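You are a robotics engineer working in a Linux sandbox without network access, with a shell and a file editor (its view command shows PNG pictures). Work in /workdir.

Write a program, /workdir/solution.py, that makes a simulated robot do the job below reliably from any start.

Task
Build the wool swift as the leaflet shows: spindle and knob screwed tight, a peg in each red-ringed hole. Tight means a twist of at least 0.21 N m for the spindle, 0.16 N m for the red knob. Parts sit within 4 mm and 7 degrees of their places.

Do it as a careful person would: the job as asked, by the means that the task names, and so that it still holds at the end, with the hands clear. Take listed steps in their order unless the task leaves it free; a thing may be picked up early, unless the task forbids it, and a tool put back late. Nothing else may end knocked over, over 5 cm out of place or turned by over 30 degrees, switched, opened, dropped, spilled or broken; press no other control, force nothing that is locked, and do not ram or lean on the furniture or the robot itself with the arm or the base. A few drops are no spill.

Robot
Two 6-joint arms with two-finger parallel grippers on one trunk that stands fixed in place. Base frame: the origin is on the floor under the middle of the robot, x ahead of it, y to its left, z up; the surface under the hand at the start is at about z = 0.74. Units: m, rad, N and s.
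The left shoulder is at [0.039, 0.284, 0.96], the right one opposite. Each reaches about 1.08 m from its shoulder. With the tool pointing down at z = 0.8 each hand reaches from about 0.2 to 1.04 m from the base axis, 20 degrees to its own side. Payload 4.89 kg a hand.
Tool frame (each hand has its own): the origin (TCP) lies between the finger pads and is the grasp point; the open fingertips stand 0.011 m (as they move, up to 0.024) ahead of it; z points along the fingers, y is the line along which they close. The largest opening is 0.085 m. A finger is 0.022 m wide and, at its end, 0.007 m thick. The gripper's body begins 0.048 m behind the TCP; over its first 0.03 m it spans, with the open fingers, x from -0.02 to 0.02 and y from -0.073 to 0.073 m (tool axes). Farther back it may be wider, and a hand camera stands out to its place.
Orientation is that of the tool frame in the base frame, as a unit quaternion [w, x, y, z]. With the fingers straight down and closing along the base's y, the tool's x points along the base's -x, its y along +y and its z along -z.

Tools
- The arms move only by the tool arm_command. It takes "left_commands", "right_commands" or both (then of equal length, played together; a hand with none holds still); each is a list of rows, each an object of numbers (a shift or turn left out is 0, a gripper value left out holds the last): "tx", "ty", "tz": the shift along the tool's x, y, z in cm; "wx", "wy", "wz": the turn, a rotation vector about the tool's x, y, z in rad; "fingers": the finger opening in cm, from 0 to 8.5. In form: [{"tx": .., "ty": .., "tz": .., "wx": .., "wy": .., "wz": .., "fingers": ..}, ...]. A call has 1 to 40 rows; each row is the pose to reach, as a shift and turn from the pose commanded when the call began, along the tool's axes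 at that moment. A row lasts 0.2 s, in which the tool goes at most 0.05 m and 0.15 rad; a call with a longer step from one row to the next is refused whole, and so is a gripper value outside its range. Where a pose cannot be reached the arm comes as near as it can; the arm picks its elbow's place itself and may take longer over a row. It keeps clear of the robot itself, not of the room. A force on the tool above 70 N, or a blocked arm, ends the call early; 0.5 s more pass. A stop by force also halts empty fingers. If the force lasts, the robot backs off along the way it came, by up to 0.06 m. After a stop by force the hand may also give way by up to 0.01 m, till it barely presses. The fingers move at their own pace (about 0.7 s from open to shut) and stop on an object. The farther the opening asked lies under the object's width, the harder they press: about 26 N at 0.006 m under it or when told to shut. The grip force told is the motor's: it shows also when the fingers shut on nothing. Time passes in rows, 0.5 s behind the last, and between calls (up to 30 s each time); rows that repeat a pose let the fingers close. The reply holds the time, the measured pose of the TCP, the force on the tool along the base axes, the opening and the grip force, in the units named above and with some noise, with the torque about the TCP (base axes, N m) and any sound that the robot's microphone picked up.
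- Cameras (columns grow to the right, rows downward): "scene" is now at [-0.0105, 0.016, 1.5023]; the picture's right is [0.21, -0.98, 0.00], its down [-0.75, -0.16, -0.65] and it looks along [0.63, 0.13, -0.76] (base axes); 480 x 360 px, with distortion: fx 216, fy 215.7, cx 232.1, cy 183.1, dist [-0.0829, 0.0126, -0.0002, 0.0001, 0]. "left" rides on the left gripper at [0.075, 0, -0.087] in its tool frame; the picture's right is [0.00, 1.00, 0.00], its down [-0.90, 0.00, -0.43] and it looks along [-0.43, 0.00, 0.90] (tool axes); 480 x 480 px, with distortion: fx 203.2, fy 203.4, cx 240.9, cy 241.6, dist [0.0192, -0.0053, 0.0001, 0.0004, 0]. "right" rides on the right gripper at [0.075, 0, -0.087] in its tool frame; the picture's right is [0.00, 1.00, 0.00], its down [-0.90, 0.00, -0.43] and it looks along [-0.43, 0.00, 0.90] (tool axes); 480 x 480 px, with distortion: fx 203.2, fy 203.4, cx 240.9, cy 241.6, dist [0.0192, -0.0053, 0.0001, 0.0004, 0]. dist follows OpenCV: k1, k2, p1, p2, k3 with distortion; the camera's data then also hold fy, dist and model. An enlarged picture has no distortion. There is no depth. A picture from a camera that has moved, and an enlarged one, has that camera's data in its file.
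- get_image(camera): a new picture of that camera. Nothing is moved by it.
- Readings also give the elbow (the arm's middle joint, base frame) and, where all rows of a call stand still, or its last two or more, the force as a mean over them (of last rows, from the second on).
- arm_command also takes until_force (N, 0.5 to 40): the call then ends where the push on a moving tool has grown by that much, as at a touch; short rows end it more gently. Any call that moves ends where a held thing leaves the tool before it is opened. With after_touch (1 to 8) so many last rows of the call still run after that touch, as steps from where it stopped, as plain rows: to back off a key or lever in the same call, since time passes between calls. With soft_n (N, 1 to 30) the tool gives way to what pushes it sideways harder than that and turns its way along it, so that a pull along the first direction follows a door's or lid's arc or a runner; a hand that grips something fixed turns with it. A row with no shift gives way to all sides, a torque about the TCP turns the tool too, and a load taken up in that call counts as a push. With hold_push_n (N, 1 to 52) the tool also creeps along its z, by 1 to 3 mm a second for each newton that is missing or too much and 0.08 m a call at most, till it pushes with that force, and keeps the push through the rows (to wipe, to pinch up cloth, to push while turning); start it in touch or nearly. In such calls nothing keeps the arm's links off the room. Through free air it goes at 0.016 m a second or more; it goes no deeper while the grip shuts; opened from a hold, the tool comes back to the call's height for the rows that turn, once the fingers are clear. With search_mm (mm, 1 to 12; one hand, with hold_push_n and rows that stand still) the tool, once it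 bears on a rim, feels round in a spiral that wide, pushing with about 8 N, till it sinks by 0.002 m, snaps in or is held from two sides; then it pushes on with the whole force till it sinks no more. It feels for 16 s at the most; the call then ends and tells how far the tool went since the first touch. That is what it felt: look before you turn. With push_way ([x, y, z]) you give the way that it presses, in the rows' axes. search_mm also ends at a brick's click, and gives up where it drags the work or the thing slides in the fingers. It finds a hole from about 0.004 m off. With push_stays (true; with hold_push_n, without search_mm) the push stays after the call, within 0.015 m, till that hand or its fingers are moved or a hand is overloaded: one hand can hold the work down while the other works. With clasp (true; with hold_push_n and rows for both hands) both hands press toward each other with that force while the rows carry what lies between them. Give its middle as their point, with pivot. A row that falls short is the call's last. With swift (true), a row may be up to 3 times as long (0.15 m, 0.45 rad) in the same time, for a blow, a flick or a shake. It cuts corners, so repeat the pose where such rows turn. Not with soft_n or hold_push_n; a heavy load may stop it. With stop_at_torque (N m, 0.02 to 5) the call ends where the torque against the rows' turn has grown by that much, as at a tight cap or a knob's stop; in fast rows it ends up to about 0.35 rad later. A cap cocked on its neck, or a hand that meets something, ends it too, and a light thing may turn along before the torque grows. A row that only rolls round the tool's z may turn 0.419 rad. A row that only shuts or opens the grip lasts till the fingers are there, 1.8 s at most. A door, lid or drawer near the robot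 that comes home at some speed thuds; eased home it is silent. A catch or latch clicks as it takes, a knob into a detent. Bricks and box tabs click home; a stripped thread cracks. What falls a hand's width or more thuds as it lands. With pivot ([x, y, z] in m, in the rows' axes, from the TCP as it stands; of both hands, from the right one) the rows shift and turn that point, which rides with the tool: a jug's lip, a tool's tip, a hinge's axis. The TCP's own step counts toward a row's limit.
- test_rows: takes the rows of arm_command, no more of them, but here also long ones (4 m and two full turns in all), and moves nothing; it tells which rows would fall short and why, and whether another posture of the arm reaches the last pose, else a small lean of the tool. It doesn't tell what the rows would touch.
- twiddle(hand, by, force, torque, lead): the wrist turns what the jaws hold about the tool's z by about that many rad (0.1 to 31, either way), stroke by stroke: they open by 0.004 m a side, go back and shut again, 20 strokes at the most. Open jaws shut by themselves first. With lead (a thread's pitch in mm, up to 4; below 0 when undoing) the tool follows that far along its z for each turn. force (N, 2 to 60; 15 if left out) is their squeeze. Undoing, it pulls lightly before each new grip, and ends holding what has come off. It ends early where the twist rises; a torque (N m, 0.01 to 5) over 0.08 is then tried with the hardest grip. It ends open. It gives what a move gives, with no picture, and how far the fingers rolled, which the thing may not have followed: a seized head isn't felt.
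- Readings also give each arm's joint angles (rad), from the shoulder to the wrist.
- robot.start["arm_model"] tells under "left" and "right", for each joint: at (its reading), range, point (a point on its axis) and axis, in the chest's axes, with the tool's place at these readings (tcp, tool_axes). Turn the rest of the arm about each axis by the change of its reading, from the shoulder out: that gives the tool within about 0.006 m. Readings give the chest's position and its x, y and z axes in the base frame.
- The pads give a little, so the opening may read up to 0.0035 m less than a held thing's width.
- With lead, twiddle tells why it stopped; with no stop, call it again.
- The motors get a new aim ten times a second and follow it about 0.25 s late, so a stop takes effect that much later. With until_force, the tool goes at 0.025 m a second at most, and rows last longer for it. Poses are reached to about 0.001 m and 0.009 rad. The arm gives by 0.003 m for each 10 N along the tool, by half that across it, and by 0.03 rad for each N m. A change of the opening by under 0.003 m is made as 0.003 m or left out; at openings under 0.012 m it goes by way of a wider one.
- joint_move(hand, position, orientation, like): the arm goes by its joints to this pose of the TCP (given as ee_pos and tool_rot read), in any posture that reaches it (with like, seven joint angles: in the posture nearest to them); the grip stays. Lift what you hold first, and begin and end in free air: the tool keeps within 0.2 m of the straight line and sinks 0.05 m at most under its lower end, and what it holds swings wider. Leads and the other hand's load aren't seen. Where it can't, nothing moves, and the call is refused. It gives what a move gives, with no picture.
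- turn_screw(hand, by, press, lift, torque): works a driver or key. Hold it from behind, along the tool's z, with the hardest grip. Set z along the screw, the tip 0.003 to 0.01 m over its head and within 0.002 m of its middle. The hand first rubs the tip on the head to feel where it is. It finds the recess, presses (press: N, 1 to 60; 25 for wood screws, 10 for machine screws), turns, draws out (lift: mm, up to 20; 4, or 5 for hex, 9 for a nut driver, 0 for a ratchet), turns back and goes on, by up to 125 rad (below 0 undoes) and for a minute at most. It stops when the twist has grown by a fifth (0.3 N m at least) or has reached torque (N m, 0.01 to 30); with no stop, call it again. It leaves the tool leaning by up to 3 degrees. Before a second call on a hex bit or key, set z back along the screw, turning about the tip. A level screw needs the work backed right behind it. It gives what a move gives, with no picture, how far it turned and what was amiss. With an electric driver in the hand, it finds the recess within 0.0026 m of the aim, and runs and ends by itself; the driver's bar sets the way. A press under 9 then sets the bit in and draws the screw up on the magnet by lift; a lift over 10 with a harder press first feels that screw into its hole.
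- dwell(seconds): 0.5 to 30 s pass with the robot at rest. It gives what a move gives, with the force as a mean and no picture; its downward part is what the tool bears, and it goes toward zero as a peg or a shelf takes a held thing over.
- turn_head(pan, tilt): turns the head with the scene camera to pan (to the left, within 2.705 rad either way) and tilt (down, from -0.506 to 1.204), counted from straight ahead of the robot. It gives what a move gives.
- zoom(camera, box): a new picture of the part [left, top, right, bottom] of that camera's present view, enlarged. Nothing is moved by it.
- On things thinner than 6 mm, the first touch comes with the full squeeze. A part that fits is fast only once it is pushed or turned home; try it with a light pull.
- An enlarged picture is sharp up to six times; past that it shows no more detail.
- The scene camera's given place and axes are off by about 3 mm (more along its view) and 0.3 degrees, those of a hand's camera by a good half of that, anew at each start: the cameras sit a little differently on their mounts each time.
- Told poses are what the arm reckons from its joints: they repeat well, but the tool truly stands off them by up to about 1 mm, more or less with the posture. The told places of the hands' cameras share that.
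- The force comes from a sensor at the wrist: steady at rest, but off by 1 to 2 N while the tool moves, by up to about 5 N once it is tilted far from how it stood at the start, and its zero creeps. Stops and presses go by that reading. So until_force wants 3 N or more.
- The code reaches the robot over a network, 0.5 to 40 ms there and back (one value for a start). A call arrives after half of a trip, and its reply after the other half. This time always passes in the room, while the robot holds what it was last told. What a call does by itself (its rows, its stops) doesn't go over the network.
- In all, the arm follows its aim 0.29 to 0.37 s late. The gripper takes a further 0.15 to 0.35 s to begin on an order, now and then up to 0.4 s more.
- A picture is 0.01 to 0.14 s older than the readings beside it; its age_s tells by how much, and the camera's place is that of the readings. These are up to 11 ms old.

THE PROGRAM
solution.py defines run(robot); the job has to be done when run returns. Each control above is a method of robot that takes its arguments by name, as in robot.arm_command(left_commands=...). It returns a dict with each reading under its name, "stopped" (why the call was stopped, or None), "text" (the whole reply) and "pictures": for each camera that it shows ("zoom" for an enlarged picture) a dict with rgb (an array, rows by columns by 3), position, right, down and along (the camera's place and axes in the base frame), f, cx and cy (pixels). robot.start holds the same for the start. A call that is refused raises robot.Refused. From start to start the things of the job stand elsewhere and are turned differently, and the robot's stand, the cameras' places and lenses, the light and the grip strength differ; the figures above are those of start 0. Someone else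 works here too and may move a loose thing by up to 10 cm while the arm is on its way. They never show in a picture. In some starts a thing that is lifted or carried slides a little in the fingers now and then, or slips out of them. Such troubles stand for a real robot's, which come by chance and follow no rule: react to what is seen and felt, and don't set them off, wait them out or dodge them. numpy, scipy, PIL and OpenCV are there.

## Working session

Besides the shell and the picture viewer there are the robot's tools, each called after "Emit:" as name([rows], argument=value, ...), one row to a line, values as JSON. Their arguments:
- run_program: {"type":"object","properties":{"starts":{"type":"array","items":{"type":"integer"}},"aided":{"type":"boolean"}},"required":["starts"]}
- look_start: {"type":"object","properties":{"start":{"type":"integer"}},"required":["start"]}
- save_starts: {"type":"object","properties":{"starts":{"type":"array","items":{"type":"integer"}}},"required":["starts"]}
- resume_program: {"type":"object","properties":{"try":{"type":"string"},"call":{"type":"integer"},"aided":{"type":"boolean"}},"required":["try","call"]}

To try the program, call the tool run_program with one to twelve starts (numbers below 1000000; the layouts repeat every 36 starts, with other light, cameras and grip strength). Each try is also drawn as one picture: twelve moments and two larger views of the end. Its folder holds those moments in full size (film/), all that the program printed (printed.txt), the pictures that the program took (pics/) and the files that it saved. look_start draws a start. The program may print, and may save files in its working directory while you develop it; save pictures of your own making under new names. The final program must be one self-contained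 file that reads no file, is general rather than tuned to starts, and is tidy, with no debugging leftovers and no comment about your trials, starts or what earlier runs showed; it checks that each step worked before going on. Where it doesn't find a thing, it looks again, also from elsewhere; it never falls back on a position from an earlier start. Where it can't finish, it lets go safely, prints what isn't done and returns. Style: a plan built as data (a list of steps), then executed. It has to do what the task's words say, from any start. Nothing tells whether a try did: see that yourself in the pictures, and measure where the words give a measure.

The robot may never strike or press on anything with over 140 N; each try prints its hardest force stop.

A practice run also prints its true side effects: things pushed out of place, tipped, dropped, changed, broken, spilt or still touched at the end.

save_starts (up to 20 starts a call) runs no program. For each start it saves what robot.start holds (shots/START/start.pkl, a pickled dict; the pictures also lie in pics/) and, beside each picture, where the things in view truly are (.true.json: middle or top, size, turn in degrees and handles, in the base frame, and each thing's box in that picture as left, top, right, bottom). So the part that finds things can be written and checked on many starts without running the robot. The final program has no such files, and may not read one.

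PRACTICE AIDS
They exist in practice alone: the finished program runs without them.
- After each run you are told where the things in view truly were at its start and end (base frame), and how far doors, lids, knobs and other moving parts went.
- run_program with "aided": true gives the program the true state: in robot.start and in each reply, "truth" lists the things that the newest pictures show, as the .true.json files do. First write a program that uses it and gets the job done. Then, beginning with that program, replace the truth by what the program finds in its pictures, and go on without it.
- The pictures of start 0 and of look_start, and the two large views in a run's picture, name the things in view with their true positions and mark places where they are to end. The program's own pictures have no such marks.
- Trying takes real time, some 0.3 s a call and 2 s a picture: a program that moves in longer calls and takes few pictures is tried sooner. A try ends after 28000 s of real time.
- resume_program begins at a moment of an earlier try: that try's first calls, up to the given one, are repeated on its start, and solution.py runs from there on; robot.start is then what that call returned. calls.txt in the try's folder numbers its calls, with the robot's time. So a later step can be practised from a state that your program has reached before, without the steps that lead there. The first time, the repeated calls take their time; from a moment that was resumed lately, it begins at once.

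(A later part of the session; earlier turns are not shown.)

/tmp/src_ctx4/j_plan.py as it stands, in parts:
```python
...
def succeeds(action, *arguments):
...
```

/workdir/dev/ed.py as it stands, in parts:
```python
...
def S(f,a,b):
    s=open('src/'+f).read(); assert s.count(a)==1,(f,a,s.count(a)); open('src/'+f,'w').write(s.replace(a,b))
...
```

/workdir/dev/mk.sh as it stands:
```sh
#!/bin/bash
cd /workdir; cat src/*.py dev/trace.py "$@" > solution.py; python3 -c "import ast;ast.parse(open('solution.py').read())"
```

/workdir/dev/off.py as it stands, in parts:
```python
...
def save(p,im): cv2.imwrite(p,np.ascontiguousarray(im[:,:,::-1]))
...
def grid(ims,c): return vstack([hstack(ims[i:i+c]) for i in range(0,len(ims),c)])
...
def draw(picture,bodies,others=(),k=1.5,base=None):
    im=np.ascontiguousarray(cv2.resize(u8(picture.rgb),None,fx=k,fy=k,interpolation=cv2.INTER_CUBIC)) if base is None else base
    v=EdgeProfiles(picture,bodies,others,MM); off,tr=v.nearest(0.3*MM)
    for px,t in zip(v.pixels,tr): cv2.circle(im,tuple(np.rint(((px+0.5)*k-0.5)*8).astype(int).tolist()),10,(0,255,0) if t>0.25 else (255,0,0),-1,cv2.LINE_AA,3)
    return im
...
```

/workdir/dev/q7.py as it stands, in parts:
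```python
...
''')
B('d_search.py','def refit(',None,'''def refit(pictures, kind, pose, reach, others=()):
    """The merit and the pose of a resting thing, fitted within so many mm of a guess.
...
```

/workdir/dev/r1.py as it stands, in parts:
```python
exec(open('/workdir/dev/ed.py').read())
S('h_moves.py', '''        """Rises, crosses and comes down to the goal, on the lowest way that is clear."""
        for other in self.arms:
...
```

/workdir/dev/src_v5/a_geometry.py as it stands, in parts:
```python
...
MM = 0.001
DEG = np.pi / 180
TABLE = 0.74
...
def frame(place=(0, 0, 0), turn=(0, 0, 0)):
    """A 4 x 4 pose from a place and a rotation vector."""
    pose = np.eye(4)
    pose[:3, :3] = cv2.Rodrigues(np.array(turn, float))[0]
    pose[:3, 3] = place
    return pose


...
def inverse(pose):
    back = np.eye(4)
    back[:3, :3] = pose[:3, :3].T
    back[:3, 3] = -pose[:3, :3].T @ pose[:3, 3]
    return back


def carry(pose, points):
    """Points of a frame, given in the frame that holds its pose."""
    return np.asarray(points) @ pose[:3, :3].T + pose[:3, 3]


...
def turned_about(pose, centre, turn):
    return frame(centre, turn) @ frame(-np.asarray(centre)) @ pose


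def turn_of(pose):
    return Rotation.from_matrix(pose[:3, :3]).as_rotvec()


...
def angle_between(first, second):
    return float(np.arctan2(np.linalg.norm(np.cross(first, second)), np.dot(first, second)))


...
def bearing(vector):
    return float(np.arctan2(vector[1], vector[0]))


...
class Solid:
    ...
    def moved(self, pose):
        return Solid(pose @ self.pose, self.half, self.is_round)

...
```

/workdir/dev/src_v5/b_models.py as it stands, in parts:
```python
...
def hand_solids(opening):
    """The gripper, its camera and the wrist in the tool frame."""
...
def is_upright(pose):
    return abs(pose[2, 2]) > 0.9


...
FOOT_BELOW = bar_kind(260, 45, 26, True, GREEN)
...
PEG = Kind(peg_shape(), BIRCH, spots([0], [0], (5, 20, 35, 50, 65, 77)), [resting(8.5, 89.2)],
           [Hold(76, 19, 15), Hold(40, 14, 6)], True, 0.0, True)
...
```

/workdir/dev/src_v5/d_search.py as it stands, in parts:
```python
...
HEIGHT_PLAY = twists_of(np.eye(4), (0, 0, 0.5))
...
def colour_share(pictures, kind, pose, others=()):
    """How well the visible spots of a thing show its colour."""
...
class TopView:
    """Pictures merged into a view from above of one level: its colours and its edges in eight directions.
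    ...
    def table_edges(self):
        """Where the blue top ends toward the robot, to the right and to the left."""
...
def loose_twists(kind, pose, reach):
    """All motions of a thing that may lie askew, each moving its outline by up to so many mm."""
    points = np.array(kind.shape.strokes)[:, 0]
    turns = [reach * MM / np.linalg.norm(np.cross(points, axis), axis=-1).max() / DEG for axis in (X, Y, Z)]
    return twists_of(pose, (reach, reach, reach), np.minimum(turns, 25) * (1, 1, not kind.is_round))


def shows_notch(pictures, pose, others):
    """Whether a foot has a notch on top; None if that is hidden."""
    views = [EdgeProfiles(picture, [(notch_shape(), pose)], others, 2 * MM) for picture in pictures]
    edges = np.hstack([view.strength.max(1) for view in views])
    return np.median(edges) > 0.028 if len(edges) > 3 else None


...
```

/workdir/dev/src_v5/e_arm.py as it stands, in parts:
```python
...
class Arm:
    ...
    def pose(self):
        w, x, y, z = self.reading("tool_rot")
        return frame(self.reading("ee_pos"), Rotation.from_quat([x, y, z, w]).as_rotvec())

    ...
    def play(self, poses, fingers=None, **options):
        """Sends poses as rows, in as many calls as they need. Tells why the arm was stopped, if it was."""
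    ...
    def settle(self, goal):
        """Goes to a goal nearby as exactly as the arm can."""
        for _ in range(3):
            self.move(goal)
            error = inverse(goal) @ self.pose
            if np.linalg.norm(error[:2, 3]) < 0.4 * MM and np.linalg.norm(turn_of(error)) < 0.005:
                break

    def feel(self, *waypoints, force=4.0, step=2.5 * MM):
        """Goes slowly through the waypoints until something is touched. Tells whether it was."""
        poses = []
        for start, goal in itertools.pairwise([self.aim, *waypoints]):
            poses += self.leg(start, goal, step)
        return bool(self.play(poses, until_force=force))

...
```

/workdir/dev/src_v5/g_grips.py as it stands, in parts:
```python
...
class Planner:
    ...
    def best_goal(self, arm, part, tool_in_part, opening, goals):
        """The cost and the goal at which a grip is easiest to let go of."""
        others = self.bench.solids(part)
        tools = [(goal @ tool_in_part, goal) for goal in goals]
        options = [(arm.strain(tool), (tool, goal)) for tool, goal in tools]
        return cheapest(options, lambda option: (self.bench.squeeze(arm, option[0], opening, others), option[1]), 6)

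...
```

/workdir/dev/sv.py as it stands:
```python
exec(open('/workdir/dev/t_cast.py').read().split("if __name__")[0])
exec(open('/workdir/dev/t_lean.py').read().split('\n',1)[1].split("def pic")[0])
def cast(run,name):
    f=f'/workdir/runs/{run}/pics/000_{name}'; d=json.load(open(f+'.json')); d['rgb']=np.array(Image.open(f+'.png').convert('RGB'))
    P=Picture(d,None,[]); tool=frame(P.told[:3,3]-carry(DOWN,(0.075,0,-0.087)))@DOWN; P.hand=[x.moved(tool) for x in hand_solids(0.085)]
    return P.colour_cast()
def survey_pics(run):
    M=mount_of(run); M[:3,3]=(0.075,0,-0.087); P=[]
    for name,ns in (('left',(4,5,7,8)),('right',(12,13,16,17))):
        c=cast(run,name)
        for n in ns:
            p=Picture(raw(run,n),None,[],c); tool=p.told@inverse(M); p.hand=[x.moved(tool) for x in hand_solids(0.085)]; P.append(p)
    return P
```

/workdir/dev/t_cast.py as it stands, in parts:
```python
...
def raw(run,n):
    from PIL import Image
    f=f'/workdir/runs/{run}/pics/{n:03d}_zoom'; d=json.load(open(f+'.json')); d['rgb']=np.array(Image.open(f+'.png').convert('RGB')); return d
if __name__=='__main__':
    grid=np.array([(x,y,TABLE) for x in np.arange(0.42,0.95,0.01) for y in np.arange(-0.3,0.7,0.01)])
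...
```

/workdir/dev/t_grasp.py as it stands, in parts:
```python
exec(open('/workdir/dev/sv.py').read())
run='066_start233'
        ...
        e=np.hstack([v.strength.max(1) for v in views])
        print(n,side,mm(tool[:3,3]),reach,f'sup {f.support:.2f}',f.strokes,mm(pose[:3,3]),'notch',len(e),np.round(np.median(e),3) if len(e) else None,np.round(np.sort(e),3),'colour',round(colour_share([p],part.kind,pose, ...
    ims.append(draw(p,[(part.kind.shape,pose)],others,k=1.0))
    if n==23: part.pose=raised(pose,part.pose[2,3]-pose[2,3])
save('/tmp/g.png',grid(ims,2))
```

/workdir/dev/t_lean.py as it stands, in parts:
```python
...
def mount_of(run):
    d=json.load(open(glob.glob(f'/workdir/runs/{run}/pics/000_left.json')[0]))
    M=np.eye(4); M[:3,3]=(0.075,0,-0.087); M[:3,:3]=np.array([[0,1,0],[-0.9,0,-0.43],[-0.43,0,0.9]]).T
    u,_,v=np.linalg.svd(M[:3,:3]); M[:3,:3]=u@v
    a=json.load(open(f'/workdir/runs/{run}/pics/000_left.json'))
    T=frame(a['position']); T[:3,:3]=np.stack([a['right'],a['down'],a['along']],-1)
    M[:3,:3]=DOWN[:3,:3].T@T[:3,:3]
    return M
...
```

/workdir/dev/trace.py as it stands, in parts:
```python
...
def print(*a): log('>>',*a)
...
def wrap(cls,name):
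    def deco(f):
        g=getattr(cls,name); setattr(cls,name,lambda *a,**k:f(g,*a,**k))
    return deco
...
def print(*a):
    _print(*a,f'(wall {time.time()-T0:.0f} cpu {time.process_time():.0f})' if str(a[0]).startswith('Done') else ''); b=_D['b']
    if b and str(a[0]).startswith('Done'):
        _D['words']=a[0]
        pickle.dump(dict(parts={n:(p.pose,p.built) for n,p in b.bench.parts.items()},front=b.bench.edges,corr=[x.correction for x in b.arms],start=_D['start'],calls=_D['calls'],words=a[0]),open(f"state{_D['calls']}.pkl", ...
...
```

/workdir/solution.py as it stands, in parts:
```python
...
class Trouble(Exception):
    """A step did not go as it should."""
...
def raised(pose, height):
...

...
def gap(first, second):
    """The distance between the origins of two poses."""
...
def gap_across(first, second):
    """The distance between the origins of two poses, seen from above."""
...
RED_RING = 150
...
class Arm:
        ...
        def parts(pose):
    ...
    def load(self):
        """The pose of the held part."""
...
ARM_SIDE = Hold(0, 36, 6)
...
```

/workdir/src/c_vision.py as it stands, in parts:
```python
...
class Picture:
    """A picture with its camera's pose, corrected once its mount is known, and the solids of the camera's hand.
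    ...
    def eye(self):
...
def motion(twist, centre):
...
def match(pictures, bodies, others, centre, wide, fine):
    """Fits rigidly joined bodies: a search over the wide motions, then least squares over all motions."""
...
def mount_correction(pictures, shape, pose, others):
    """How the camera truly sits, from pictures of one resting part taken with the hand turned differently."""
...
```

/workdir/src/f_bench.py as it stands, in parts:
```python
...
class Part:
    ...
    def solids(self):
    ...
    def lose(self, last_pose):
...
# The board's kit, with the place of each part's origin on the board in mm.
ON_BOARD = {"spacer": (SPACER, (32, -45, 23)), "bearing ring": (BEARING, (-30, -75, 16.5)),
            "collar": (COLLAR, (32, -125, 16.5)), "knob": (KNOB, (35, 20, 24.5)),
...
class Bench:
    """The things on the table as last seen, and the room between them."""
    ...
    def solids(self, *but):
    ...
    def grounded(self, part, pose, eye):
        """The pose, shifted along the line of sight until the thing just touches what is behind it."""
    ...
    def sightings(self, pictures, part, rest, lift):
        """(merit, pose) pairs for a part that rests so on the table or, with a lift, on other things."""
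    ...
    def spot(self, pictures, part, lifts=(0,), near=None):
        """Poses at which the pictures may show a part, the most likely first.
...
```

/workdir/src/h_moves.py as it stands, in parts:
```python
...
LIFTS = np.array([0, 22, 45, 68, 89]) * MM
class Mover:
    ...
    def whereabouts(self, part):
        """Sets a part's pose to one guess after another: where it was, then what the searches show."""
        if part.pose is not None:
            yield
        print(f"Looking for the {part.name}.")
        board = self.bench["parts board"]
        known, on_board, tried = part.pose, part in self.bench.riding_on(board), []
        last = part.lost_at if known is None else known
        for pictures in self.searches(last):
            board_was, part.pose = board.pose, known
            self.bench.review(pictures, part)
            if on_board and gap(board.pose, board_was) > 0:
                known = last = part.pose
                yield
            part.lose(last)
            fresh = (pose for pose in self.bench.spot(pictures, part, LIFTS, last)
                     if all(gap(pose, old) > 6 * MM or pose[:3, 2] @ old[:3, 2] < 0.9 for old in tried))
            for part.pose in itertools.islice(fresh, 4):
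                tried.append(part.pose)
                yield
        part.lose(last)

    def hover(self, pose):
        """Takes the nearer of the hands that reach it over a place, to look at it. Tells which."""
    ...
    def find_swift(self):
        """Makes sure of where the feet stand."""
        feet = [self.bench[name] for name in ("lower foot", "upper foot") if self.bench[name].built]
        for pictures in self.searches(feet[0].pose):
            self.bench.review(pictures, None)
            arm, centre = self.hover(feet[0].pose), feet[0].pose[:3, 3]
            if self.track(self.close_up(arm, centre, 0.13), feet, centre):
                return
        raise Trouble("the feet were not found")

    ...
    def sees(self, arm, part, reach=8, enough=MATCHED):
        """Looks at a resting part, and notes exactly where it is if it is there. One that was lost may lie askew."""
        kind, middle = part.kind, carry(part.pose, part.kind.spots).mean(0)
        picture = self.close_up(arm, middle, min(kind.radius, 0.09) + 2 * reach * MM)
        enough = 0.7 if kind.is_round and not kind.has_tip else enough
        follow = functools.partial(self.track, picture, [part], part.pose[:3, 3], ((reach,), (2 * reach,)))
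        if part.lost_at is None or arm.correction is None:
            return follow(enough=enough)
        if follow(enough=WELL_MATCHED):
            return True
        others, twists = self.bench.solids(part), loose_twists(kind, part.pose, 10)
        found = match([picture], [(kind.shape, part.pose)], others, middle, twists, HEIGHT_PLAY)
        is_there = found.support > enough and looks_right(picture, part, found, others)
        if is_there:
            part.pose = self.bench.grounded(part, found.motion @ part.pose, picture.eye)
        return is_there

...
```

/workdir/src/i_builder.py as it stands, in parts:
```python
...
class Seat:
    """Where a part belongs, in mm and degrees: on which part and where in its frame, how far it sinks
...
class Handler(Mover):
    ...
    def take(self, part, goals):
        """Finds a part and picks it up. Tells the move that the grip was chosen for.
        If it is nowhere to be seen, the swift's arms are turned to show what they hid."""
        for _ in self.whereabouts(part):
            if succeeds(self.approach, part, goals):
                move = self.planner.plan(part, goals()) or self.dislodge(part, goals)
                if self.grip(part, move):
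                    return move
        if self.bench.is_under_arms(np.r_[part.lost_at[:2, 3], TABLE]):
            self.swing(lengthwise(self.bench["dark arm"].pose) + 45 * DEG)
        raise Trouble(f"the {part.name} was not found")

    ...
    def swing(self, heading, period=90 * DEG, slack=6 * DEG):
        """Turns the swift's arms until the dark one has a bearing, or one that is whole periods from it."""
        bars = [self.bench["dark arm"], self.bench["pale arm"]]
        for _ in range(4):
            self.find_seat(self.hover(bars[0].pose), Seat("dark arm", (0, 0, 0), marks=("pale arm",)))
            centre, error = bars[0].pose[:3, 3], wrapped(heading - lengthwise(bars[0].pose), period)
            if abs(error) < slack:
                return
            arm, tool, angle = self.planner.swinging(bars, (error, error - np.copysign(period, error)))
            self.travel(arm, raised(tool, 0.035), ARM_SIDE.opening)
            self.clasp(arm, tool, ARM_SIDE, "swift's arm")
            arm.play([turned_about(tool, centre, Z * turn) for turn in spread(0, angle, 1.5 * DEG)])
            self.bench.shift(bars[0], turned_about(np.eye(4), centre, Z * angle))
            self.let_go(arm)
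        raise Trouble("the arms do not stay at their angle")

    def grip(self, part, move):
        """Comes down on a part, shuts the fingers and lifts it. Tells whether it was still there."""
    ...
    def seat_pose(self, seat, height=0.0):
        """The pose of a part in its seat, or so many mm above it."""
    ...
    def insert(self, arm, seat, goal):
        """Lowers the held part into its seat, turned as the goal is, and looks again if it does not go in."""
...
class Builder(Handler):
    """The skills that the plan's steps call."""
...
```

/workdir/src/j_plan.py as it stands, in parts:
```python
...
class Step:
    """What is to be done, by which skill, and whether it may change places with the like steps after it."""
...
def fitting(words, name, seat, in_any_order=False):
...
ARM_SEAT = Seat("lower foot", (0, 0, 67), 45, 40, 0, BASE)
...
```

```bash
cd /workdir && cat > dev/t_250.py <<'EOF'
exec(open('/workdir/dev/sv.py').read())
run='068_start250'
M=mount_of(run); CAST={s:cast(run,s) for s in ('left','right')}
def P_at(n,side,opening,corr):
    p=Picture(raw(run,n),corr,[],CAST[side]); tool=p.told@inverse(M); p.hand=[x.moved(tool) for x in hand_solids(opening)]; p.tool=tool; p.n=n; return p
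b=Bench(); P=survey_pics(run); b.edges=TopView(P,TABLE).table_edges()
def put(n,x,y,z,yaw,built=True): b[n].pose=frame((x,y,z),Z*yaw*DEG); b[n].built=built
foot=frame((0.504,0.168,0.753),Z*29*DEG)
CORR={}
for side,ns in (('left',(39,41,44,46)),('right',(52,54,57,59))):
    CORR[side]=mount_correction([P_at(n,side,0.085,None) for n in ns],FOOT_BELOW.shape,foot,[]); print(side,mm(CORR[side][:3,3]),dg(turn_of(CORR[side])))
put('lower foot',0.504,0.168,0.753,29);put('upper foot',0.504,0.168,0.753,119);put('spindle',0.504,0.168,0.773,0)
put('spacer',0.504,0.168,0.791,0);put('bearing ring',0.504,0.168,0.8065,0);put('collar',0.504,0.168,0.833,0);put('knob',0.504,0.168,0.852,0)
def arms(a):
    put('dark arm',0.504,0.168,0.82,a);put('pale arm',0.504,0.168,0.82,a-90)
    for n,bar,x in (('peg 1','dark arm',150),('peg 2','dark arm',-150),('peg 3','pale arm',-150)):
        b[n].pose=b[bar].pose@frame(np.array([x,0,9])*MM); b[n].built=True
arms(73); put('parts board',0.709,-0.063,0.752,-90,False)
b['leaflet'].pose=next(iter(b.spot(P,b['leaflet'])))
peg=b['peg 4']; peg.lose(frame((0.62,0.12,0.9)))
def err(pose): return mm(carry(pose,Z*0.0345)-(0.722,0.025,0.762))+f' tilt {angle_between(pose[:3,2],Z)/DEG:.0f} az {bearing(pose[:3,2])/DEG:.0f}'
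if __name__=='__main__':
    pics=[P_at(n,'left',0.085,CORR['left']) for n in (375,376,378,379)]
    for lift in LIFTS:
        print(lift,[(round(m,2),err(p)) for m,p in b.sightings(pics,peg,PEG.rests[0],lift)])
    G_=b.spot(pics,peg,LIFTS,peg.lost_at)
    for g in G_[:5]: print(err(g))
    ims=[]
    for n,g in zip((383,385,388,391),G_):
        p=P_at(n,'left',0.035,CORR['left']); others=b.solids(peg); middle=carry(g,PEG.spots).mean(0)
        f=match([p],[(PEG.shape,g)],others,middle,loose_twists(PEG,g,10),HEIGHT_PLAY)
        print(n,f'{f.support:.2f}',err(f.motion@g),colour_share([p],PEG,f.motion@g,others))
        ims+=[draw(p,[(PEG.shape,g)],others,k=0.8),draw(p,[(PEG.shape,f.motion@g)],others,k=0.8)]
    save('/tmp/g.png',grid(ims,4))
EOF
python3 dev/t_250.py
```

```text
left (-0.4 -0.2 -2.2) (0.14 -0.06 -0.02)
right (-0.8 2.1 -3.8) (0.08 -0.04 0.00)
0.0 [(np.float64(0.24), '(5.2 41.0 -13.0) tilt 89 az 94'), (np.float64(0.27), '(4.0 55.0 -13.0) tilt 89 az -84'), (np.float64(0.13), '(9.6 44.2 -13.0) tilt 89 az -97')]
0.022 [(np.float64(0.81), '(-3.0 -11.4 6.4) tilt 108 az 82'), (np.float64(0.5), '(-5.2 -22.9 11.0) tilt 89 az -94'), (np.float64(0.05), '(34.8 -13.6 11.0) tilt 89 az 2'), (np.float64(0.02), '(-139.1 -14.7 11.0) tilt 89 az 1')]
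0.045 []
0.068 []
0.089 [(np.float64(0.39), '(-323.3 167.4 76.0) tilt 89 az -177'), (np.float64(0.37), '(-79.9 89.5 76.0) tilt 89 az -14'), (np.float64(0.57), '(-382.0 202.1 76.0) tilt 89 az -179'), (np.float64(0.0), '(-151.7 147.7 76.0) tilt 89 az -14')]
(-3.0 -11.4 6.4) tilt 108 az 82
(-382.0 202.1 76.0) tilt 89 az -179
(-5.2 -22.9 11.0) tilt 89 az -94
(4.0 55.0 -13.0) tilt 89 az -84
(-79.9 89.5 76.0) tilt 89 az -14
383 0.62 (-0.8 -10.4 6.7) tilt 116 az 81 1.0
385 0.00 (-382.0 202.1 76.0) tilt 89 az -179 0.5
388 0.52 (-0.2 -10.1 3.1) tilt 84 az -100 0.8396997451782227
391 0.25 (3.0 53.5 -1.0) tilt 81 az -87 0.4970075190067291
```

View /tmp/g.png

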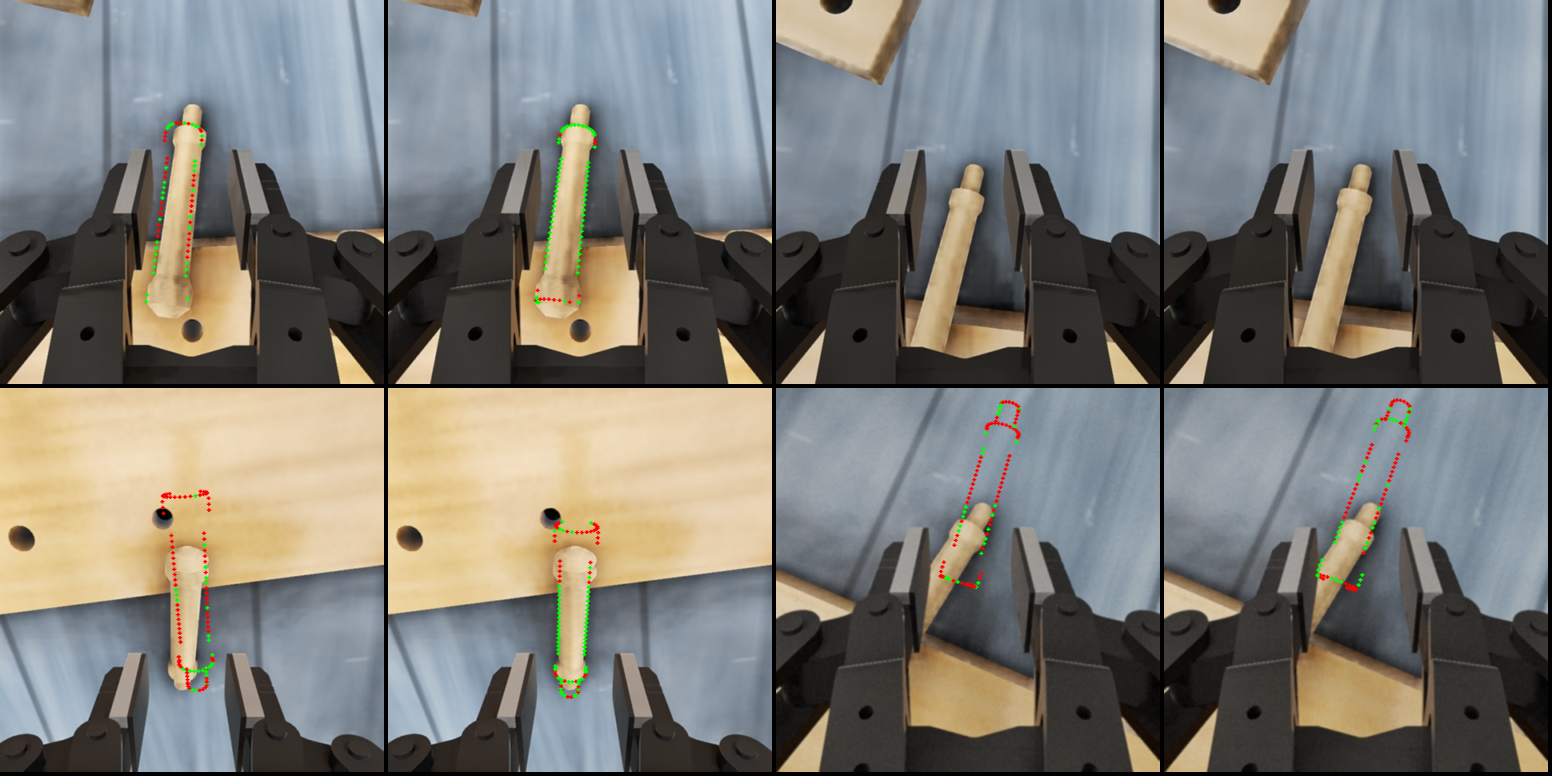

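```bash
cd /workdir && cat > /tmp/e.py <<'EOF'
exec(open('/workdir/dev/ed.py').read())
S('d_search.py','''def shows_notch(pictures, pose, others):''','''def mix_ups(kind, pose):
    """Changes of a pose that hardly show from afar: a lying peg may be end for end, or farther along itself."""
    if kind is not PEG or is_upright(pose):
        return [np.eye(4)]
    middle = carry(pose, kind.spots).mean(0)
    return [frame(pose[:3, 2] * along * MM) @ turned_about(np.eye(4), middle, pose[:3, 0] * turn)
            for along in (0, 15, -15) for turn in (0, np.pi)]


def loose_match(picture, kind, pose, others):
    """Fits a thing that may lie askew, and not quite as it seemed from afar."""
    def fit(change):
        guess = change @ pose
        middle = carry(guess, kind.spots).mean(0)
        found = match([picture], [(kind.shape, guess)], others, middle, loose_twists(kind, guess, 10), HEIGHT_PLAY)
        return replace(found, motion=found.motion @ change)

    return max(map(fit, mix_ups(kind, pose)), key=lambda found: found.support)


def shows_notch(pictures, pose, others):''')
S('h_moves.py','''        others, twists = self.bench.solids(part), loose_twists(kind, part.pose, 10)
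        found = match([picture], [(kind.shape, part.pose)], others, middle, twists, HEIGHT_PLAY)
''','''        others = self.bench.solids(part)
        found = loose_match(picture, kind, part.pose, others)
''')
EOF
python3 /tmp/e.py; cat > dev/t_250b.py <<'EOF'
src=open('/workdir/dev/t_250.py').read().split("if __name__")[0]; exec(src)
pics=[P_at(n,'left',0.085,CORR['left']) for n in (375,376,378,379)]
G_=b.spot(pics,peg,LIFTS,peg.lost_at)
ims=[]
for n in (383,385,388,391,411,478,481,541,581,585):
  for gi in (0,2,3):
    g=G_[gi]
    p=P_at(n,'left',0.035,CORR['left']); others=b.solids(peg); t=time.time()
    f=loose_match(p,PEG,g,others)
    pose=b.grounded(peg,f.motion@g,p.eye)
    print(n,gi,f'{f.support:.2f}/{f.strokes}',err(f.motion@g),'->',err(pose),f'{colour_share([p],PEG,f.motion@g,others):.2f} {time.time()-t:.1f}s')
    if gi==0: ims+=[draw(p,[(PEG.shape,f.motion@g)],others,k=0.6)]
save('/tmp/g.png',grid(ims,5))
EOF
python3 dev/t_250b.py
```

```text
left (-0.4 -0.2 -2.2) (0.14 -0.06 -0.02)
right (-0.8 2.1 -3.8) (0.08 -0.04 0.00)
383 0 1.00/89 (0.7 -0.7 1.9) tilt 70 az -99 -> (0.7 -0.3 -1.1) tilt 70 az -99 1.00 0.4s
383 2 1.00/88 (0.7 -0.9 1.7) tilt 71 az -99 -> (0.7 -0.5 -1.3) tilt 71 az -99 1.00 0.4s
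383 3 0.50/69 (-0.9 80.9 -2.5) tilt 95 az -90 -> (-1.2 85.2 -9.2) tilt 95 az -90 0.00 0.5s
385 0 0.85/48 (-1.0 -11.1 7.4) tilt 114 az 81 -> (-1.2 -12.5 4.8) tilt 114 az 81 1.00 0.3s
385 2 0.78/73 (0.7 -0.8 1.3) tilt 72 az -99 -> (0.7 -0.8 0.3) tilt 72 az -99 1.00 0.4s
385 3 0.25/92 (16.6 78.6 -18.3) tilt 86 az -83 -> (16.3 76.1 -11.8) tilt 86 az -83 0.00 0.5s
388 0 0.92/106 (1.3 -1.3 0.8) tilt 68 az -99 -> (1.3 -0.8 -0.0) tilt 68 az -99 1.00 0.5s
388 2 0.52/109 (-0.2 -10.1 3.1) tilt 84 az -100 -> (-0.6 -12.9 7.3) tilt 84 az -100 0.84 1.0s
388 3 0.35/88 (-7.1 72.5 -12.6) tilt 83 az -75 -> (-7.0 69.5 -9.9) tilt 83 az -75 0.17 0.5s
391 0 0.97/65 (-0.2 1.8 0.1) tilt 70 az -99 -> (-0.3 1.9 -0.9) tilt 70 az -99 1.00 0.3s
391 2 0.87/45 (-2.1 -12.8 20.3) tilt 86 az 83 -> (-3.0 -16.3 12.0) tilt 86 az 83 1.00 0.3s
391 3 0.43/76 (-0.7 82.7 -14.9) tilt 88 az -87 -> (-0.6 81.8 -13.1) tilt 88 az -87 0.16 0.6s
411 0 0.78/30 (-2.3 -25.3 13.2) tilt 75 az -101 -> (-3.3 -24.3 8.4) tilt 75 az -101 1.00 0.6s
411 2 0.59/34 (-2.3 -34.2 15.3) tilt 102 az 84 -> (-3.7 -35.1 10.6) tilt 102 az 84 0.91 0.8s
411 3 0.63/19 (3.8 28.3 -19.3) tilt 96 az 80 -> (6.1 26.8 -8.6) tilt 96 az 80 0.50 0.1s
478 0 0.82/87 (1.1 -1.1 5.1) tilt 72 az -99 -> (1.1 -1.1 0.1) tilt 72 az -99 1.00 1.2s
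478 2 0.59/86 (1.0 -1.2 5.7) tilt 77 az -99 -> (1.1 -1.2 2.7) tilt 77 az -99 1.00 0.9s
478 3 0.45/28 (7.7 71.0 -10.1) tilt 86 az -91 -> (7.7 71.8 -12.0) tilt 86 az -91 1.00 0.3s
481 0 1.00/89 (0.8 -0.9 1.9) tilt 70 az -99 -> (0.8 -0.5 -1.1) tilt 70 az -99 1.00 0.5s
481 2 1.00/88 (0.8 -1.0 1.4) tilt 71 az -99 -> (0.8 -0.8 -0.5) tilt 71 az -99 1.00 0.4s
481 3 0.22/72 (-5.6 81.6 -11.8) tilt 97 az -77 -> (-5.1 79.0 -7.5) tilt 97 az -77 0.20 0.7s
541 0 0.71/107 (1.0 -0.6 1.7) tilt 69 az -99 -> (1.0 -0.9 -0.3) tilt 69 az -99 1.00 0.5s
541 2 0.62/105 (1.2 0.8 6.9) tilt 77 az -99 -> (1.1 0.2 2.9) tilt 77 az -99 1.00 0.6s
541 3 0.37/33 (-17.3 77.1 -10.4) tilt 93 az -82 -> (-17.5 77.3 -11.4) tilt 93 az -82 0.00 1.0s
581 0 1.00/89 (0.8 -0.9 2.0) tilt 70 az -99 -> (0.8 -0.7 -0.0) tilt 70 az -99 1.00 0.5s
581 2 1.00/88 (0.7 -1.1 1.5) tilt 70 az -99 -> (0.8 -0.7 -1.4) tilt 70 az -99 1.00 0.4s
581 3 0.52/68 (-0.9 80.7 0.2) tilt 99 az -90 -> (-1.2 85.0 -6.5) tilt 99 az -90 0.00 0.5s
585 0 0.95/64 (-0.2 1.7 0.3) tilt 70 az -99 -> (-0.2 1.8 -0.7) tilt 70 az -99 1.00 0.4s
585 2 0.63/46 (-2.0 -12.8 16.6) tilt 87 az 82 -> (-2.5 -14.6 12.0) tilt 87 az 82 1.00 0.3s
585 3 0.46/71 (-1.6 83.9 -9.1) tilt 95 az -90 -> (-1.6 83.9 -9.1) tilt 95 az -90 0.00 0.6s
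```

View /tmp/g.png

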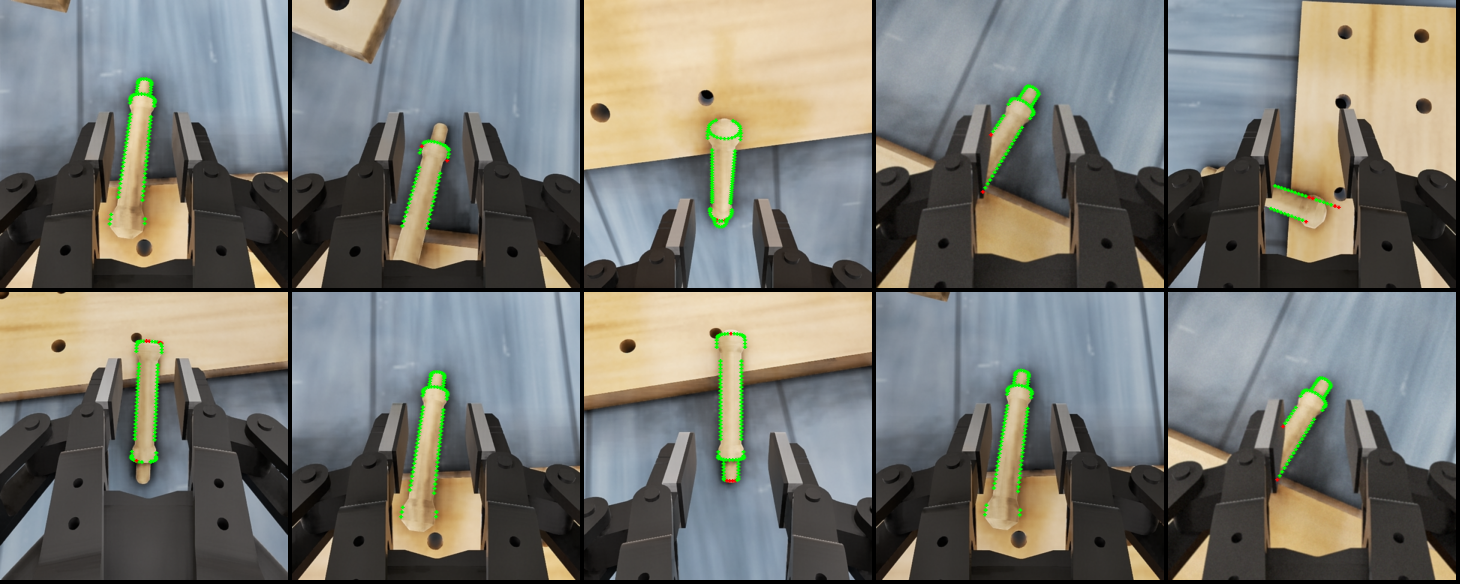

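```bash
cd /workdir && cat > /tmp/e.py <<'EOF'
exec(open('/workdir/dev/ed.py').read())
S('d_search.py','''def loose_match(picture, kind, pose, others):
    """Fits a thing that may lie askew, and not quite as it seemed from afar."""''','''def loose_match(picture, kind, pose, others, changes):
    """Fits a thing that may lie askew, after each of some changes. Tells the match that explains most."""''')
S('d_search.py','''    return max(map(fit, mix_ups(kind, pose)), key=lambda found: found.support)''','''    return max(map(fit, changes), key=lambda found: found.support * np.sqrt(found.strokes))''')
S('h_moves.py','''        others = self.bench.solids(part)
        found = loose_match(picture, kind, part.pose, others)
''','''        others, changes = self.bench.solids(part), mix_ups(kind, part.pose) if reach >= 8 else [np.eye(4)]
        found = loose_match(picture, kind, part.pose, others, changes)
''')
S('f_bench.py','self.pose, self.lost_at = None, last_pose','self.pose, self.lost_at, self.built = None, last_pose, False')
S('e_arm.py','''    def release(self):''','''    def fork(self, width):
        """Narrows the fingers loosely round a thing, to guide it without the jolt of a grip."""
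        self.open_to = self.opening
        self.play([self.aim], fingers=width + 4 * MM)

    def release(self):''')
S('i_builder.py','''            self.clasp(arm, tool, ARM_SIDE, "swift's arm")
''','''            self.straddle(arm, tool, "swift's arm")
            arm.fork(ARM_SIDE.width * MM)
''')
S('i_builder.py','''    def clasp(self, arm, tool, hold, name):
        """Comes down on a part that stays where it is, and shuts the fingers."""
        arm.settle(raised(tool, 0.03))
        if arm.feel(tool, step=3 * MM) and gap(arm.pose, tool) > 3 * MM:
            raise Trouble(f"the {arm.side} hand met something on its way to the {name}")
''','''    def look_in(self, part, seat):
        """Looks from above whether a part is in its seat, and counts it as lost if not."""
        last = part.lost_at if part.pose is None else part.pose
        part.pose = self.seat_pose(seat, seat.thread)
        arm = self.hover(part.pose)
        part.lose(last)
        succeeds(self.confirm, arm, part, seat)

    @staticmethod
    def straddle(arm, tool, name):
        """Comes down with a finger on each side of a part."""
        arm.settle(raised(tool, 0.03))
        if arm.feel(tool, step=3 * MM) and gap(arm.pose, tool) > 3 * MM:
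            raise Trouble(f"the {arm.side} hand met something on its way to the {name}")

    def clasp(self, arm, tool, hold, name):
        """Comes down on a part that stays where it is, and shuts the fingers."""
        self.straddle(arm, tool, name)
''')
S('i_builder.py','''        lost_there = part.pose is None and gap_across(part.lost_at, self.seat_pose(seat)) < 0.04
        if lost_there and succeeds(self.confirm, self.hover(self.seat_pose(seat)), part, seat):
            return
''','''        if part.pose is None and gap_across(part.lost_at, self.seat_pose(seat)) < 0.04:
            self.look_in(part, seat)
        if part.built:
            return
''')
S('i_builder.py','''    def withdraw(self):''','''    def inspect(self, seats):
        """Makes sure that parts which nothing holds down are all still in their seats."""
        for name, seat in seats.items():
            self.look_in(self.bench[name], seat)
        missing = [name for name in seats if not self.bench[name].built]
        if missing:
            raise Trouble(f"out of place: {', '.join(missing)}")

    def withdraw(self):''')
S('j_plan.py','''    """What is to be done, by which skill, and whether it may change places with the like steps after it."""''','''    """What is to be done and by which skill, whether it may change places with the like steps after it,
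    and which earlier steps are to be done again if it fails."""''')
S('j_plan.py','''    in_any_order: bool = False

''','''    in_any_order: bool = False
    redo: tuple = ()

''')
S('j_plan.py','''PLAN = [
''','''PEG_SEATS = {"peg 1": Seat("dark arm", (RED_RING, 0, 9), 0, 15), "peg 2": Seat("dark arm", (-RED_RING, 0, 9), 0, 15),
             "peg 3": Seat("pale arm", (RED_RING, 0, 9), 0, 15), "peg 4": Seat("pale arm", (-RED_RING, 0, 9), 0, 15)}
PEGGING = (*(fitting(f"put in {name}", name, seat, in_any_order=True) for name, seat in PEG_SEATS.items()),
           Step("check the arms' angle", Builder.align, (ARM_SEAT,)))
PLAN = [
''')
S('j_plan.py','''    fitting("put in peg 1", "peg 1", Seat("dark arm", (RED_RING, 0, 9), 0, 15), in_any_order=True),
    fitting("put in peg 2", "peg 2", Seat("dark arm", (-RED_RING, 0, 9), 0, 15), in_any_order=True),
    fitting("put in peg 3", "peg 3", Seat("pale arm", (RED_RING, 0, 9), 0, 15), in_any_order=True),
    fitting("put in peg 4", "peg 4", Seat("pale arm", (-RED_RING, 0, 9), 0, 15), in_any_order=True),
    Step("check the arms' angle", Builder.align, (ARM_SEAT,)),
''','''    *PEGGING,
    Step("check that all pegs stand", Builder.inspect, (PEG_SEATS,), redo=PEGGING),
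''')
S('j_plan.py','''            steps.insert(sum(each.in_any_order for each in steps) - 1, steps.pop(0))
''','''            steps.insert(sum(each.in_any_order for each in steps) - 1, steps.pop(0))
        steps[:0] = step.redo
''')
EOF
python3 /tmp/e.py; cat src/*.py > solution.py; python3 dev/lint.py | grep -v "unused local"; awk 'length>120' solution.py; sed -n 120,200p dev/trace.py; ls dev; grep -n "\.lose(" solution.py
```

```text
unknown attributes ['Refused', 'start', 'x']
long lines 0 of 2296
def print(*a):
    _print(*a,f'(wall {time.time()-T0:.0f} cpu {time.process_time():.0f})' if str(a[0]).startswith('Done') else ''); b=_D['b']
    if b and str(a[0]).startswith('Done'):
        _D['words']=a[0]
        pickle.dump(dict(parts={n:(p.pose,p.built) for n,p in b.bench.parts.items()},front=b.bench.edges,corr=[x.correction for x in b.arms],start=_D['start'],calls=_D['calls'],words=a[0]),open(f"state{_D['calls']}.pkl",'wb'))
_run=run
def run(robot):
    try: _run(robot)
    except Exception:
        log('CRASH','\n'.join(l for l in traceback.format_exc().split('\n') if 'lambda' not in l and '^^' not in l and 'File' not in l)[-700:])
    import builtins; LL=open('log.txt').read().strip().split('\n'); builtins.print(sum('>> Trouble' in l for l in LL),'troubles;',LL[-1][:160])
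@wrap(Planner,'swinging')
def _(g,s,*a):
    r=g(s,*a); log('  swing (roll)',r[0].side,dg(r[2])); return r
a.png
b.png
benches.pkl
c.png
corner.py
dbg.py
drop.py
e1.py
e10.py
e2.py
e3.py
e4.py
e5.py
e6.py
e7.py
e8.py
e9.py
ed.py
ends.py
ends2.py
fake.py
lay.py
lay2.py
lg.sh
lint.py
ls.sh
m1.py
m10.py
m11.py
m12.py
m13.py
m14.py
m15.py
m2.py
m3.py
m4.py
m5.py
m6.py
m7.py
m8.py
m9.py
mk.sh
mkstate.py
mont.py
n1.py
n10.py
n2.py
n3.py
n4.py
n5.py
n6.py
n7.py
n8.py
n9.py
o1.py
o2.py
o3.py
o4.py
o5.py
off.py
p1.py
p2.py
p3.py
p4.py
pecks.py
q1.py
q2.py
q3.py
q4.py
q5.py
q6.py
q7.py
q8.py
q9.py
r1.py
resume.sh
solution_v1.py
solution_v2.py
solution_v3.py
solution_v3a.py
solution_v4.py
solution_v5.py
solution_v6.py
solution_v7.py
solution_v8.py
src_v4
src_v5
start4.py
strip.py
sub.py
sv.py
t_117.py
t_124.py
t_124b.py
t_124c.py
t_250.py
t_250b.py
t_28.py
t_cast.py
t_cast2.py
t_cast3.py
t_cross.py
t_d1.py
t_grasp.py
t_lean.py
t_lean2.py
t_lean3.py
t_mc.py
t_mc2.py
t_meet.py
t_peg.py
t_peg2.py
t_peg3.py
t_peg4.py
t_rank.py
t_site.py
t_site2.py
t_site3.py
t_site4.py
t_sp.py
t_sp2.py
t_sp3.py
t_spot.py
t_spot2.py
t_spot3.py
t_spot4.py
t_wb.py
t_wb2.py
t_wb3.py
trace.py
vis.py
x.sh
xlib.py
1727:            part.lose(last)
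1733:        part.lose(last)
1953:            part.lose(part.pose)
2039:        part.lose(last)
2125:            part.lose(arm.load)
2191:        part.lose(part.pose)
```

```bash
cd /workdir && cat dev/resume.sh dev/mkstate.py; ls shots | tr '\n' ' '; sed -n 325,352p runs/068_start250/calls.txt | tr '\n' ';'
```

```text
#!/bin/bash
# resume.sh "RUN:CALLS RUN:CALLS" [extra files]
cd /workdir; list="$1"; shift
python3 - $list > /tmp/resume_state.py <<'P'
import sys,pickle,zlib,base64,glob,numpy as np
out=[]
for a in sys.argv[1:]:
    run,c=a.split(':'); d=glob.glob(f'/workdir/runs/{run}')[0]
    st=pickle.load(open(f'{d}/state{c}.pkl','rb'))
    st['start']['pictures']={k:{**v,'rgb':np.zeros_like(v['rgb'])} for k,v in st['start']['pictures'].items()}
    t=[float(l.split()[1]) for l in open(f'{d}/calls.txt') if l.split()[0]==c]
    out.append((t[0],st))
print("import zlib,base64\nRESUMES=pickle.loads(zlib.decompress(base64.b64decode(%r)))"%base64.b64encode(zlib.compress(pickle.dumps(out))))
P
dev/mk.sh /tmp/resume_state.py "$@"
# mkstate.py RUN START CALL "last Done words" lostpart x y z  : a resume state for a clean run
exec(open('/workdir/dev/t_lean.py').read().split("if __name__")[0])
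run,start,call,words,lost=sys.argv[1:6]; at=np.array(list(map(float,sys.argv[6:9]))); site=np.array(list(map(float,sys.argv[9:11])))
def pic2(n):
    P,tool=pic(run,n,0.085); Q=Picture(data_of(run,n),None,P.hand); Q.tool=tool; return Q
Z_=sorted(int(f.split('/')[-1][:3]) for f in glob.glob(f'/workdir/runs/{run}/pics/*_zoom.json'))
b=Bench(); print(b.read_survey([pic2(n) for n in Z_[:8]]),b.edges)
P={n:pic2(n) for n in Z_[8:24]}
cal=[n for n in P if abs(P[n].tool[2,3]-0.838)<0.004 and np.linalg.norm(P[n].tool[:2,3]-site)<0.01][:8]; print(cal)
foot=b['lower foot']
fits=[refit([P[n] for n in cal[:4]],foot.kind,frame((*site,TABLE),Z*y*DEG)@foot.kind.rests[0],10) for y in range(0,180,5)]
foot.pose=max(fits,key=lambda e:e[0])[1]; foot.built=True; print(foot.pose[:3,3],lengthwise(foot.pose)/DEG)
st=pickle.load(open(f'/workdir/shots/{start}/start.pkl','rb'))
corr={}
for group in (cal[:4],cal[4:]):
    side=json.load(open(f'/workdir/runs/{run}/pics/{group[0]:03d}_zoom.json')).get('camera') or ('left' if not corr and sys.argv[11]=='l' or 'right' in corr else 'right')
    corr[side]=mount_correction([P[n] for n in group],foot.kind.shape,foot.pose,b.solids(foot)); print(side,mm(corr[side][:3,3]))
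for s in PLAN:
    if s.skill is Builder.fit:
        name,seat=s.arguments; b[name].pose=b[seat.on].pose@frame(np.array(seat.place)*MM,Z*seat.yaw*DEG); b[name].built=True
    if s.words==words: break
st['pictures']={k:{**v,'rgb':np.zeros_like(v['rgb'])} for k,v in st['pictures'].items() if k!='scene'}
pickle.dump(dict(parts={n:(None if n==lost else p.pose,p.built) for n,p in b.parts.items()},lost={lost:frame(at)},front=b.edges,corr=[corr['left'],corr['right']],start=st,calls=int(call),words=f'Done: {words}.'),open(f'/workdir/runs/{run}/state{call}.pkl','wb'))
0 1 10 1000 1001 1002 1003 1004 1005 1006 1007 1008 1009 1010 1011 1012 1013 1014 1015 1016 1017 11 12 124 129 13 14 15 16 17 18 19 2 3 33 34 4 5 6 7 8 9 325 1091.4 s arm_command;326 1091.4 s zoom;327 1091.4 s zoom;328 1095.7 s arm_command;329 1095.8 s zoom;330 1095.8 s zoom;331 1100.4 s arm_command;332 1100.5 s zoom;333 1103.1 s arm_command;334 1103.1 s zoom;335 1106.3 s arm_command;336 1106.3 s zoom;337 1106.3 s zoom;338 1110.7 s arm_command;339 1110.7 s zoom;340 1110.7 s zoom;341 1122.1 s arm_command;342 1126.0 s arm_command;343 1126.0 s zoom;344 1128.8 s arm_command;345 1128.8 s zoom;346 1150.6 s arm_command;347 1152.2 s arm_command;348 1152.2 s zoom;349 1159.1 s arm_command;350 1165.8 s arm_command;351 1165.8 s zoom;352 1173.0 s arm_command;
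```

Emit:
save_starts(starts=[250])

```text
shots/250: start.pkl, pics/000_scene.true.json, pics/000_right.true.json, pics/000_left.true.json
```

```bash
cd /workdir && cat > /tmp/st.py <<'EOF'
exec(open('/workdir/dev/t_250.py').read().split("if __name__")[0])
st=pickle.load(open('/workdir/shots/250/start.pkl','rb'))
st={k:v for k,v in st.items() if k!='truth'}
st['pictures']={k:{**{a:c for a,c in v.items() if a!='truth'},'rgb':np.zeros_like(v['rgb'])} for k,v in st['pictures'].items() if k!='scene'}
for call,a in ((512,73),(501,117)):
    arms(a)
    pickle.dump(dict(parts={n:(p.pose,p.built) for n,p in b.parts.items()},lost={'peg 4':frame((0.62,0.12,0.9))},front=b.edges,corr=[CORR['left'],CORR['right']],start=st,calls=call,words='Done: set the arms between the feet.'),open(f'/workdir/runs/068_start250/state{call}.pkl','wb'))
open('/tmp/cast.py','w').write(f'''
@wrap(Handler,'__init__')
def _(g,s,robot):
    g(s,robot); s.left.cast,s.right.cast=np.array({CAST['left'].tolist()}),np.array({CAST['right'].tolist()})
''')
EOF
python3 /tmp/st.py; bash dev/resume.sh "068_start250:512 068_start250:501" /tmp/cast.py; wc -c solution.py
```

```text
left (-0.4 -0.2 -2.2) (0.14 -0.06 -0.02)
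right (-0.8 2.1 -3.8) (0.08 -0.04 0.00)
134407 solution.py
```

Emit:
resume_program(try="068_start250", call=501, aided=true)

```text
start 250: the program ran to its end; ended at 2284 s after 274 calls; force stops 0; side effects: none; picture: runs/073_start250/film.png
truly, at the start (base frame, m): lower foot middle [0.7, 0.212, 0.753], turned 69.0 degrees; upper foot middle [0.905, 0.3, 0.753], turned -125.0 degrees; wooden spacer middle [0.664, -0.095, 0.775], turned -90.0 degrees; bearing ring middle [0.634, -0.034, 0.768], turned -90.0 degrees; dark arm middle [0.768, 0.523, 0.749], turned 2.0 degrees; pale arm middle [0.765, 0.638, 0.749], turned 6.0 degrees; brass collar middle [0.584, -0.096, 0.768], turned -90.0 degrees; peg middle [0.844, -0.032, 0.798], turned -90.0 degrees; peg middle [0.844, -0.092, 0.798], turned -90.0 degrees; peg middle [0.789, -0.033, 0.798], turned -90.0 degrees; peg middle [0.789, -0.093, 0.798], turned -90.0 degrees; spindle middle [0.885, 0.1, 0.753], turned 93.0 degrees; red knob middle [0.729, -0.098, 0.776], turned -90.0 degrees; parts board middle [0.709, -0.063, 0.752], turned -90.0 degrees
truly, at the end (base frame, m): lower foot middle [0.504, 0.168, 0.753], turned 29.0 degrees; upper foot middle [0.504, 0.169, 0.753], turned 119.0 degrees; wooden spacer middle [0.504, 0.168, 0.791], turned -83.0 degrees; dark arm middle [0.504, 0.168, 0.82], turned 117.0 degrees; pale arm middle [0.504, 0.168, 0.82], turned 28.0 degrees; brass collar middle [0.504, 0.168, 0.833], turned -29.0 degrees; peg middle [0.843, -0.033, 0.798], turned -50.0 degrees; peg middle [0.372, 0.097, 0.863], turned 1.0 degrees; peg middle [0.573, 0.034, 0.863], turned -50.0 degrees; peg middle [0.435, 0.301, 0.863], turned -3.0 degrees; red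 knob middle [0.504, 0.168, 0.852], turned -107.0 degrees; sieve plate middle [0.61, -0.78, 0.752], turned -90.0 degrees; lavender basket middle [0.67, -0.695, 0.775], turned -90.0 degrees; spirit burner middle [0.615, -0.865, 0.762], turned -90.0 degrees
12 troubles; [775 2284s] >> Not done: put in peg 4; check the arms' angle; check that all pegs stand; move the hands clear.
```

Emit:
resume_program(try="068_start250", call=512, aided=true)

```text
start 250: the program ran to its end; ended at 2343 s after 285 calls; force stops 0; side effects: none; picture: runs/074_start250/film.png
truly, at the start (base frame, m): lower foot middle [0.7, 0.212, 0.753], turned 69.0 degrees; upper foot middle [0.905, 0.3, 0.753], turned -125.0 degrees; wooden spacer middle [0.664, -0.095, 0.775], turned -90.0 degrees; bearing ring middle [0.634, -0.034, 0.768], turned -90.0 degrees; dark arm middle [0.768, 0.523, 0.749], turned 2.0 degrees; pale arm middle [0.765, 0.638, 0.749], turned 6.0 degrees; brass collar middle [0.584, -0.096, 0.768], turned -90.0 degrees; peg middle [0.844, -0.032, 0.798], turned -90.0 degrees; peg middle [0.844, -0.092, 0.798], turned -90.0 degrees; peg middle [0.789, -0.033, 0.798], turned -90.0 degrees; peg middle [0.789, -0.093, 0.798], turned -90.0 degrees; spindle middle [0.885, 0.1, 0.753], turned 93.0 degrees; red knob middle [0.729, -0.098, 0.776], turned -90.0 degrees; parts board middle [0.709, -0.063, 0.752], turned -90.0 degrees
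truly, at the end (base frame, m): lower foot middle [0.504, 0.168, 0.753], turned 29.0 degrees; upper foot middle [0.504, 0.169, 0.753], turned 119.0 degrees; dark arm middle [0.505, 0.168, 0.82], turned 75.0 degrees; pale arm middle [0.505, 0.168, 0.82], turned -16.0 degrees; brass collar middle [0.505, 0.168, 0.833], turned -74.0 degrees; peg middle [0.722, 0.025, 0.762], turned -158.0 degrees; peg middle [0.361, 0.21, 0.863], turned -43.0 degrees; peg middle [0.465, 0.023, 0.863], turned -93.0 degrees; peg middle [0.844, -0.033, 0.798], turned -63.0 degrees; red knob middle [0.504, 0.168, 0.852], turned -107.0 degrees; sieve plate middle [0.61, -0.78, 0.752], turned -90.0 degrees; lavender basket middle [0.67, -0.695, 0.775], turned -90.0 degrees; spirit burner middle [0.615, -0.865, 0.762], turned -90.0 degrees
10 troubles; [797 2343s] >> Not done: put in peg 4; check the arms' angle; check that all pegs stand; move the hands clear.
```

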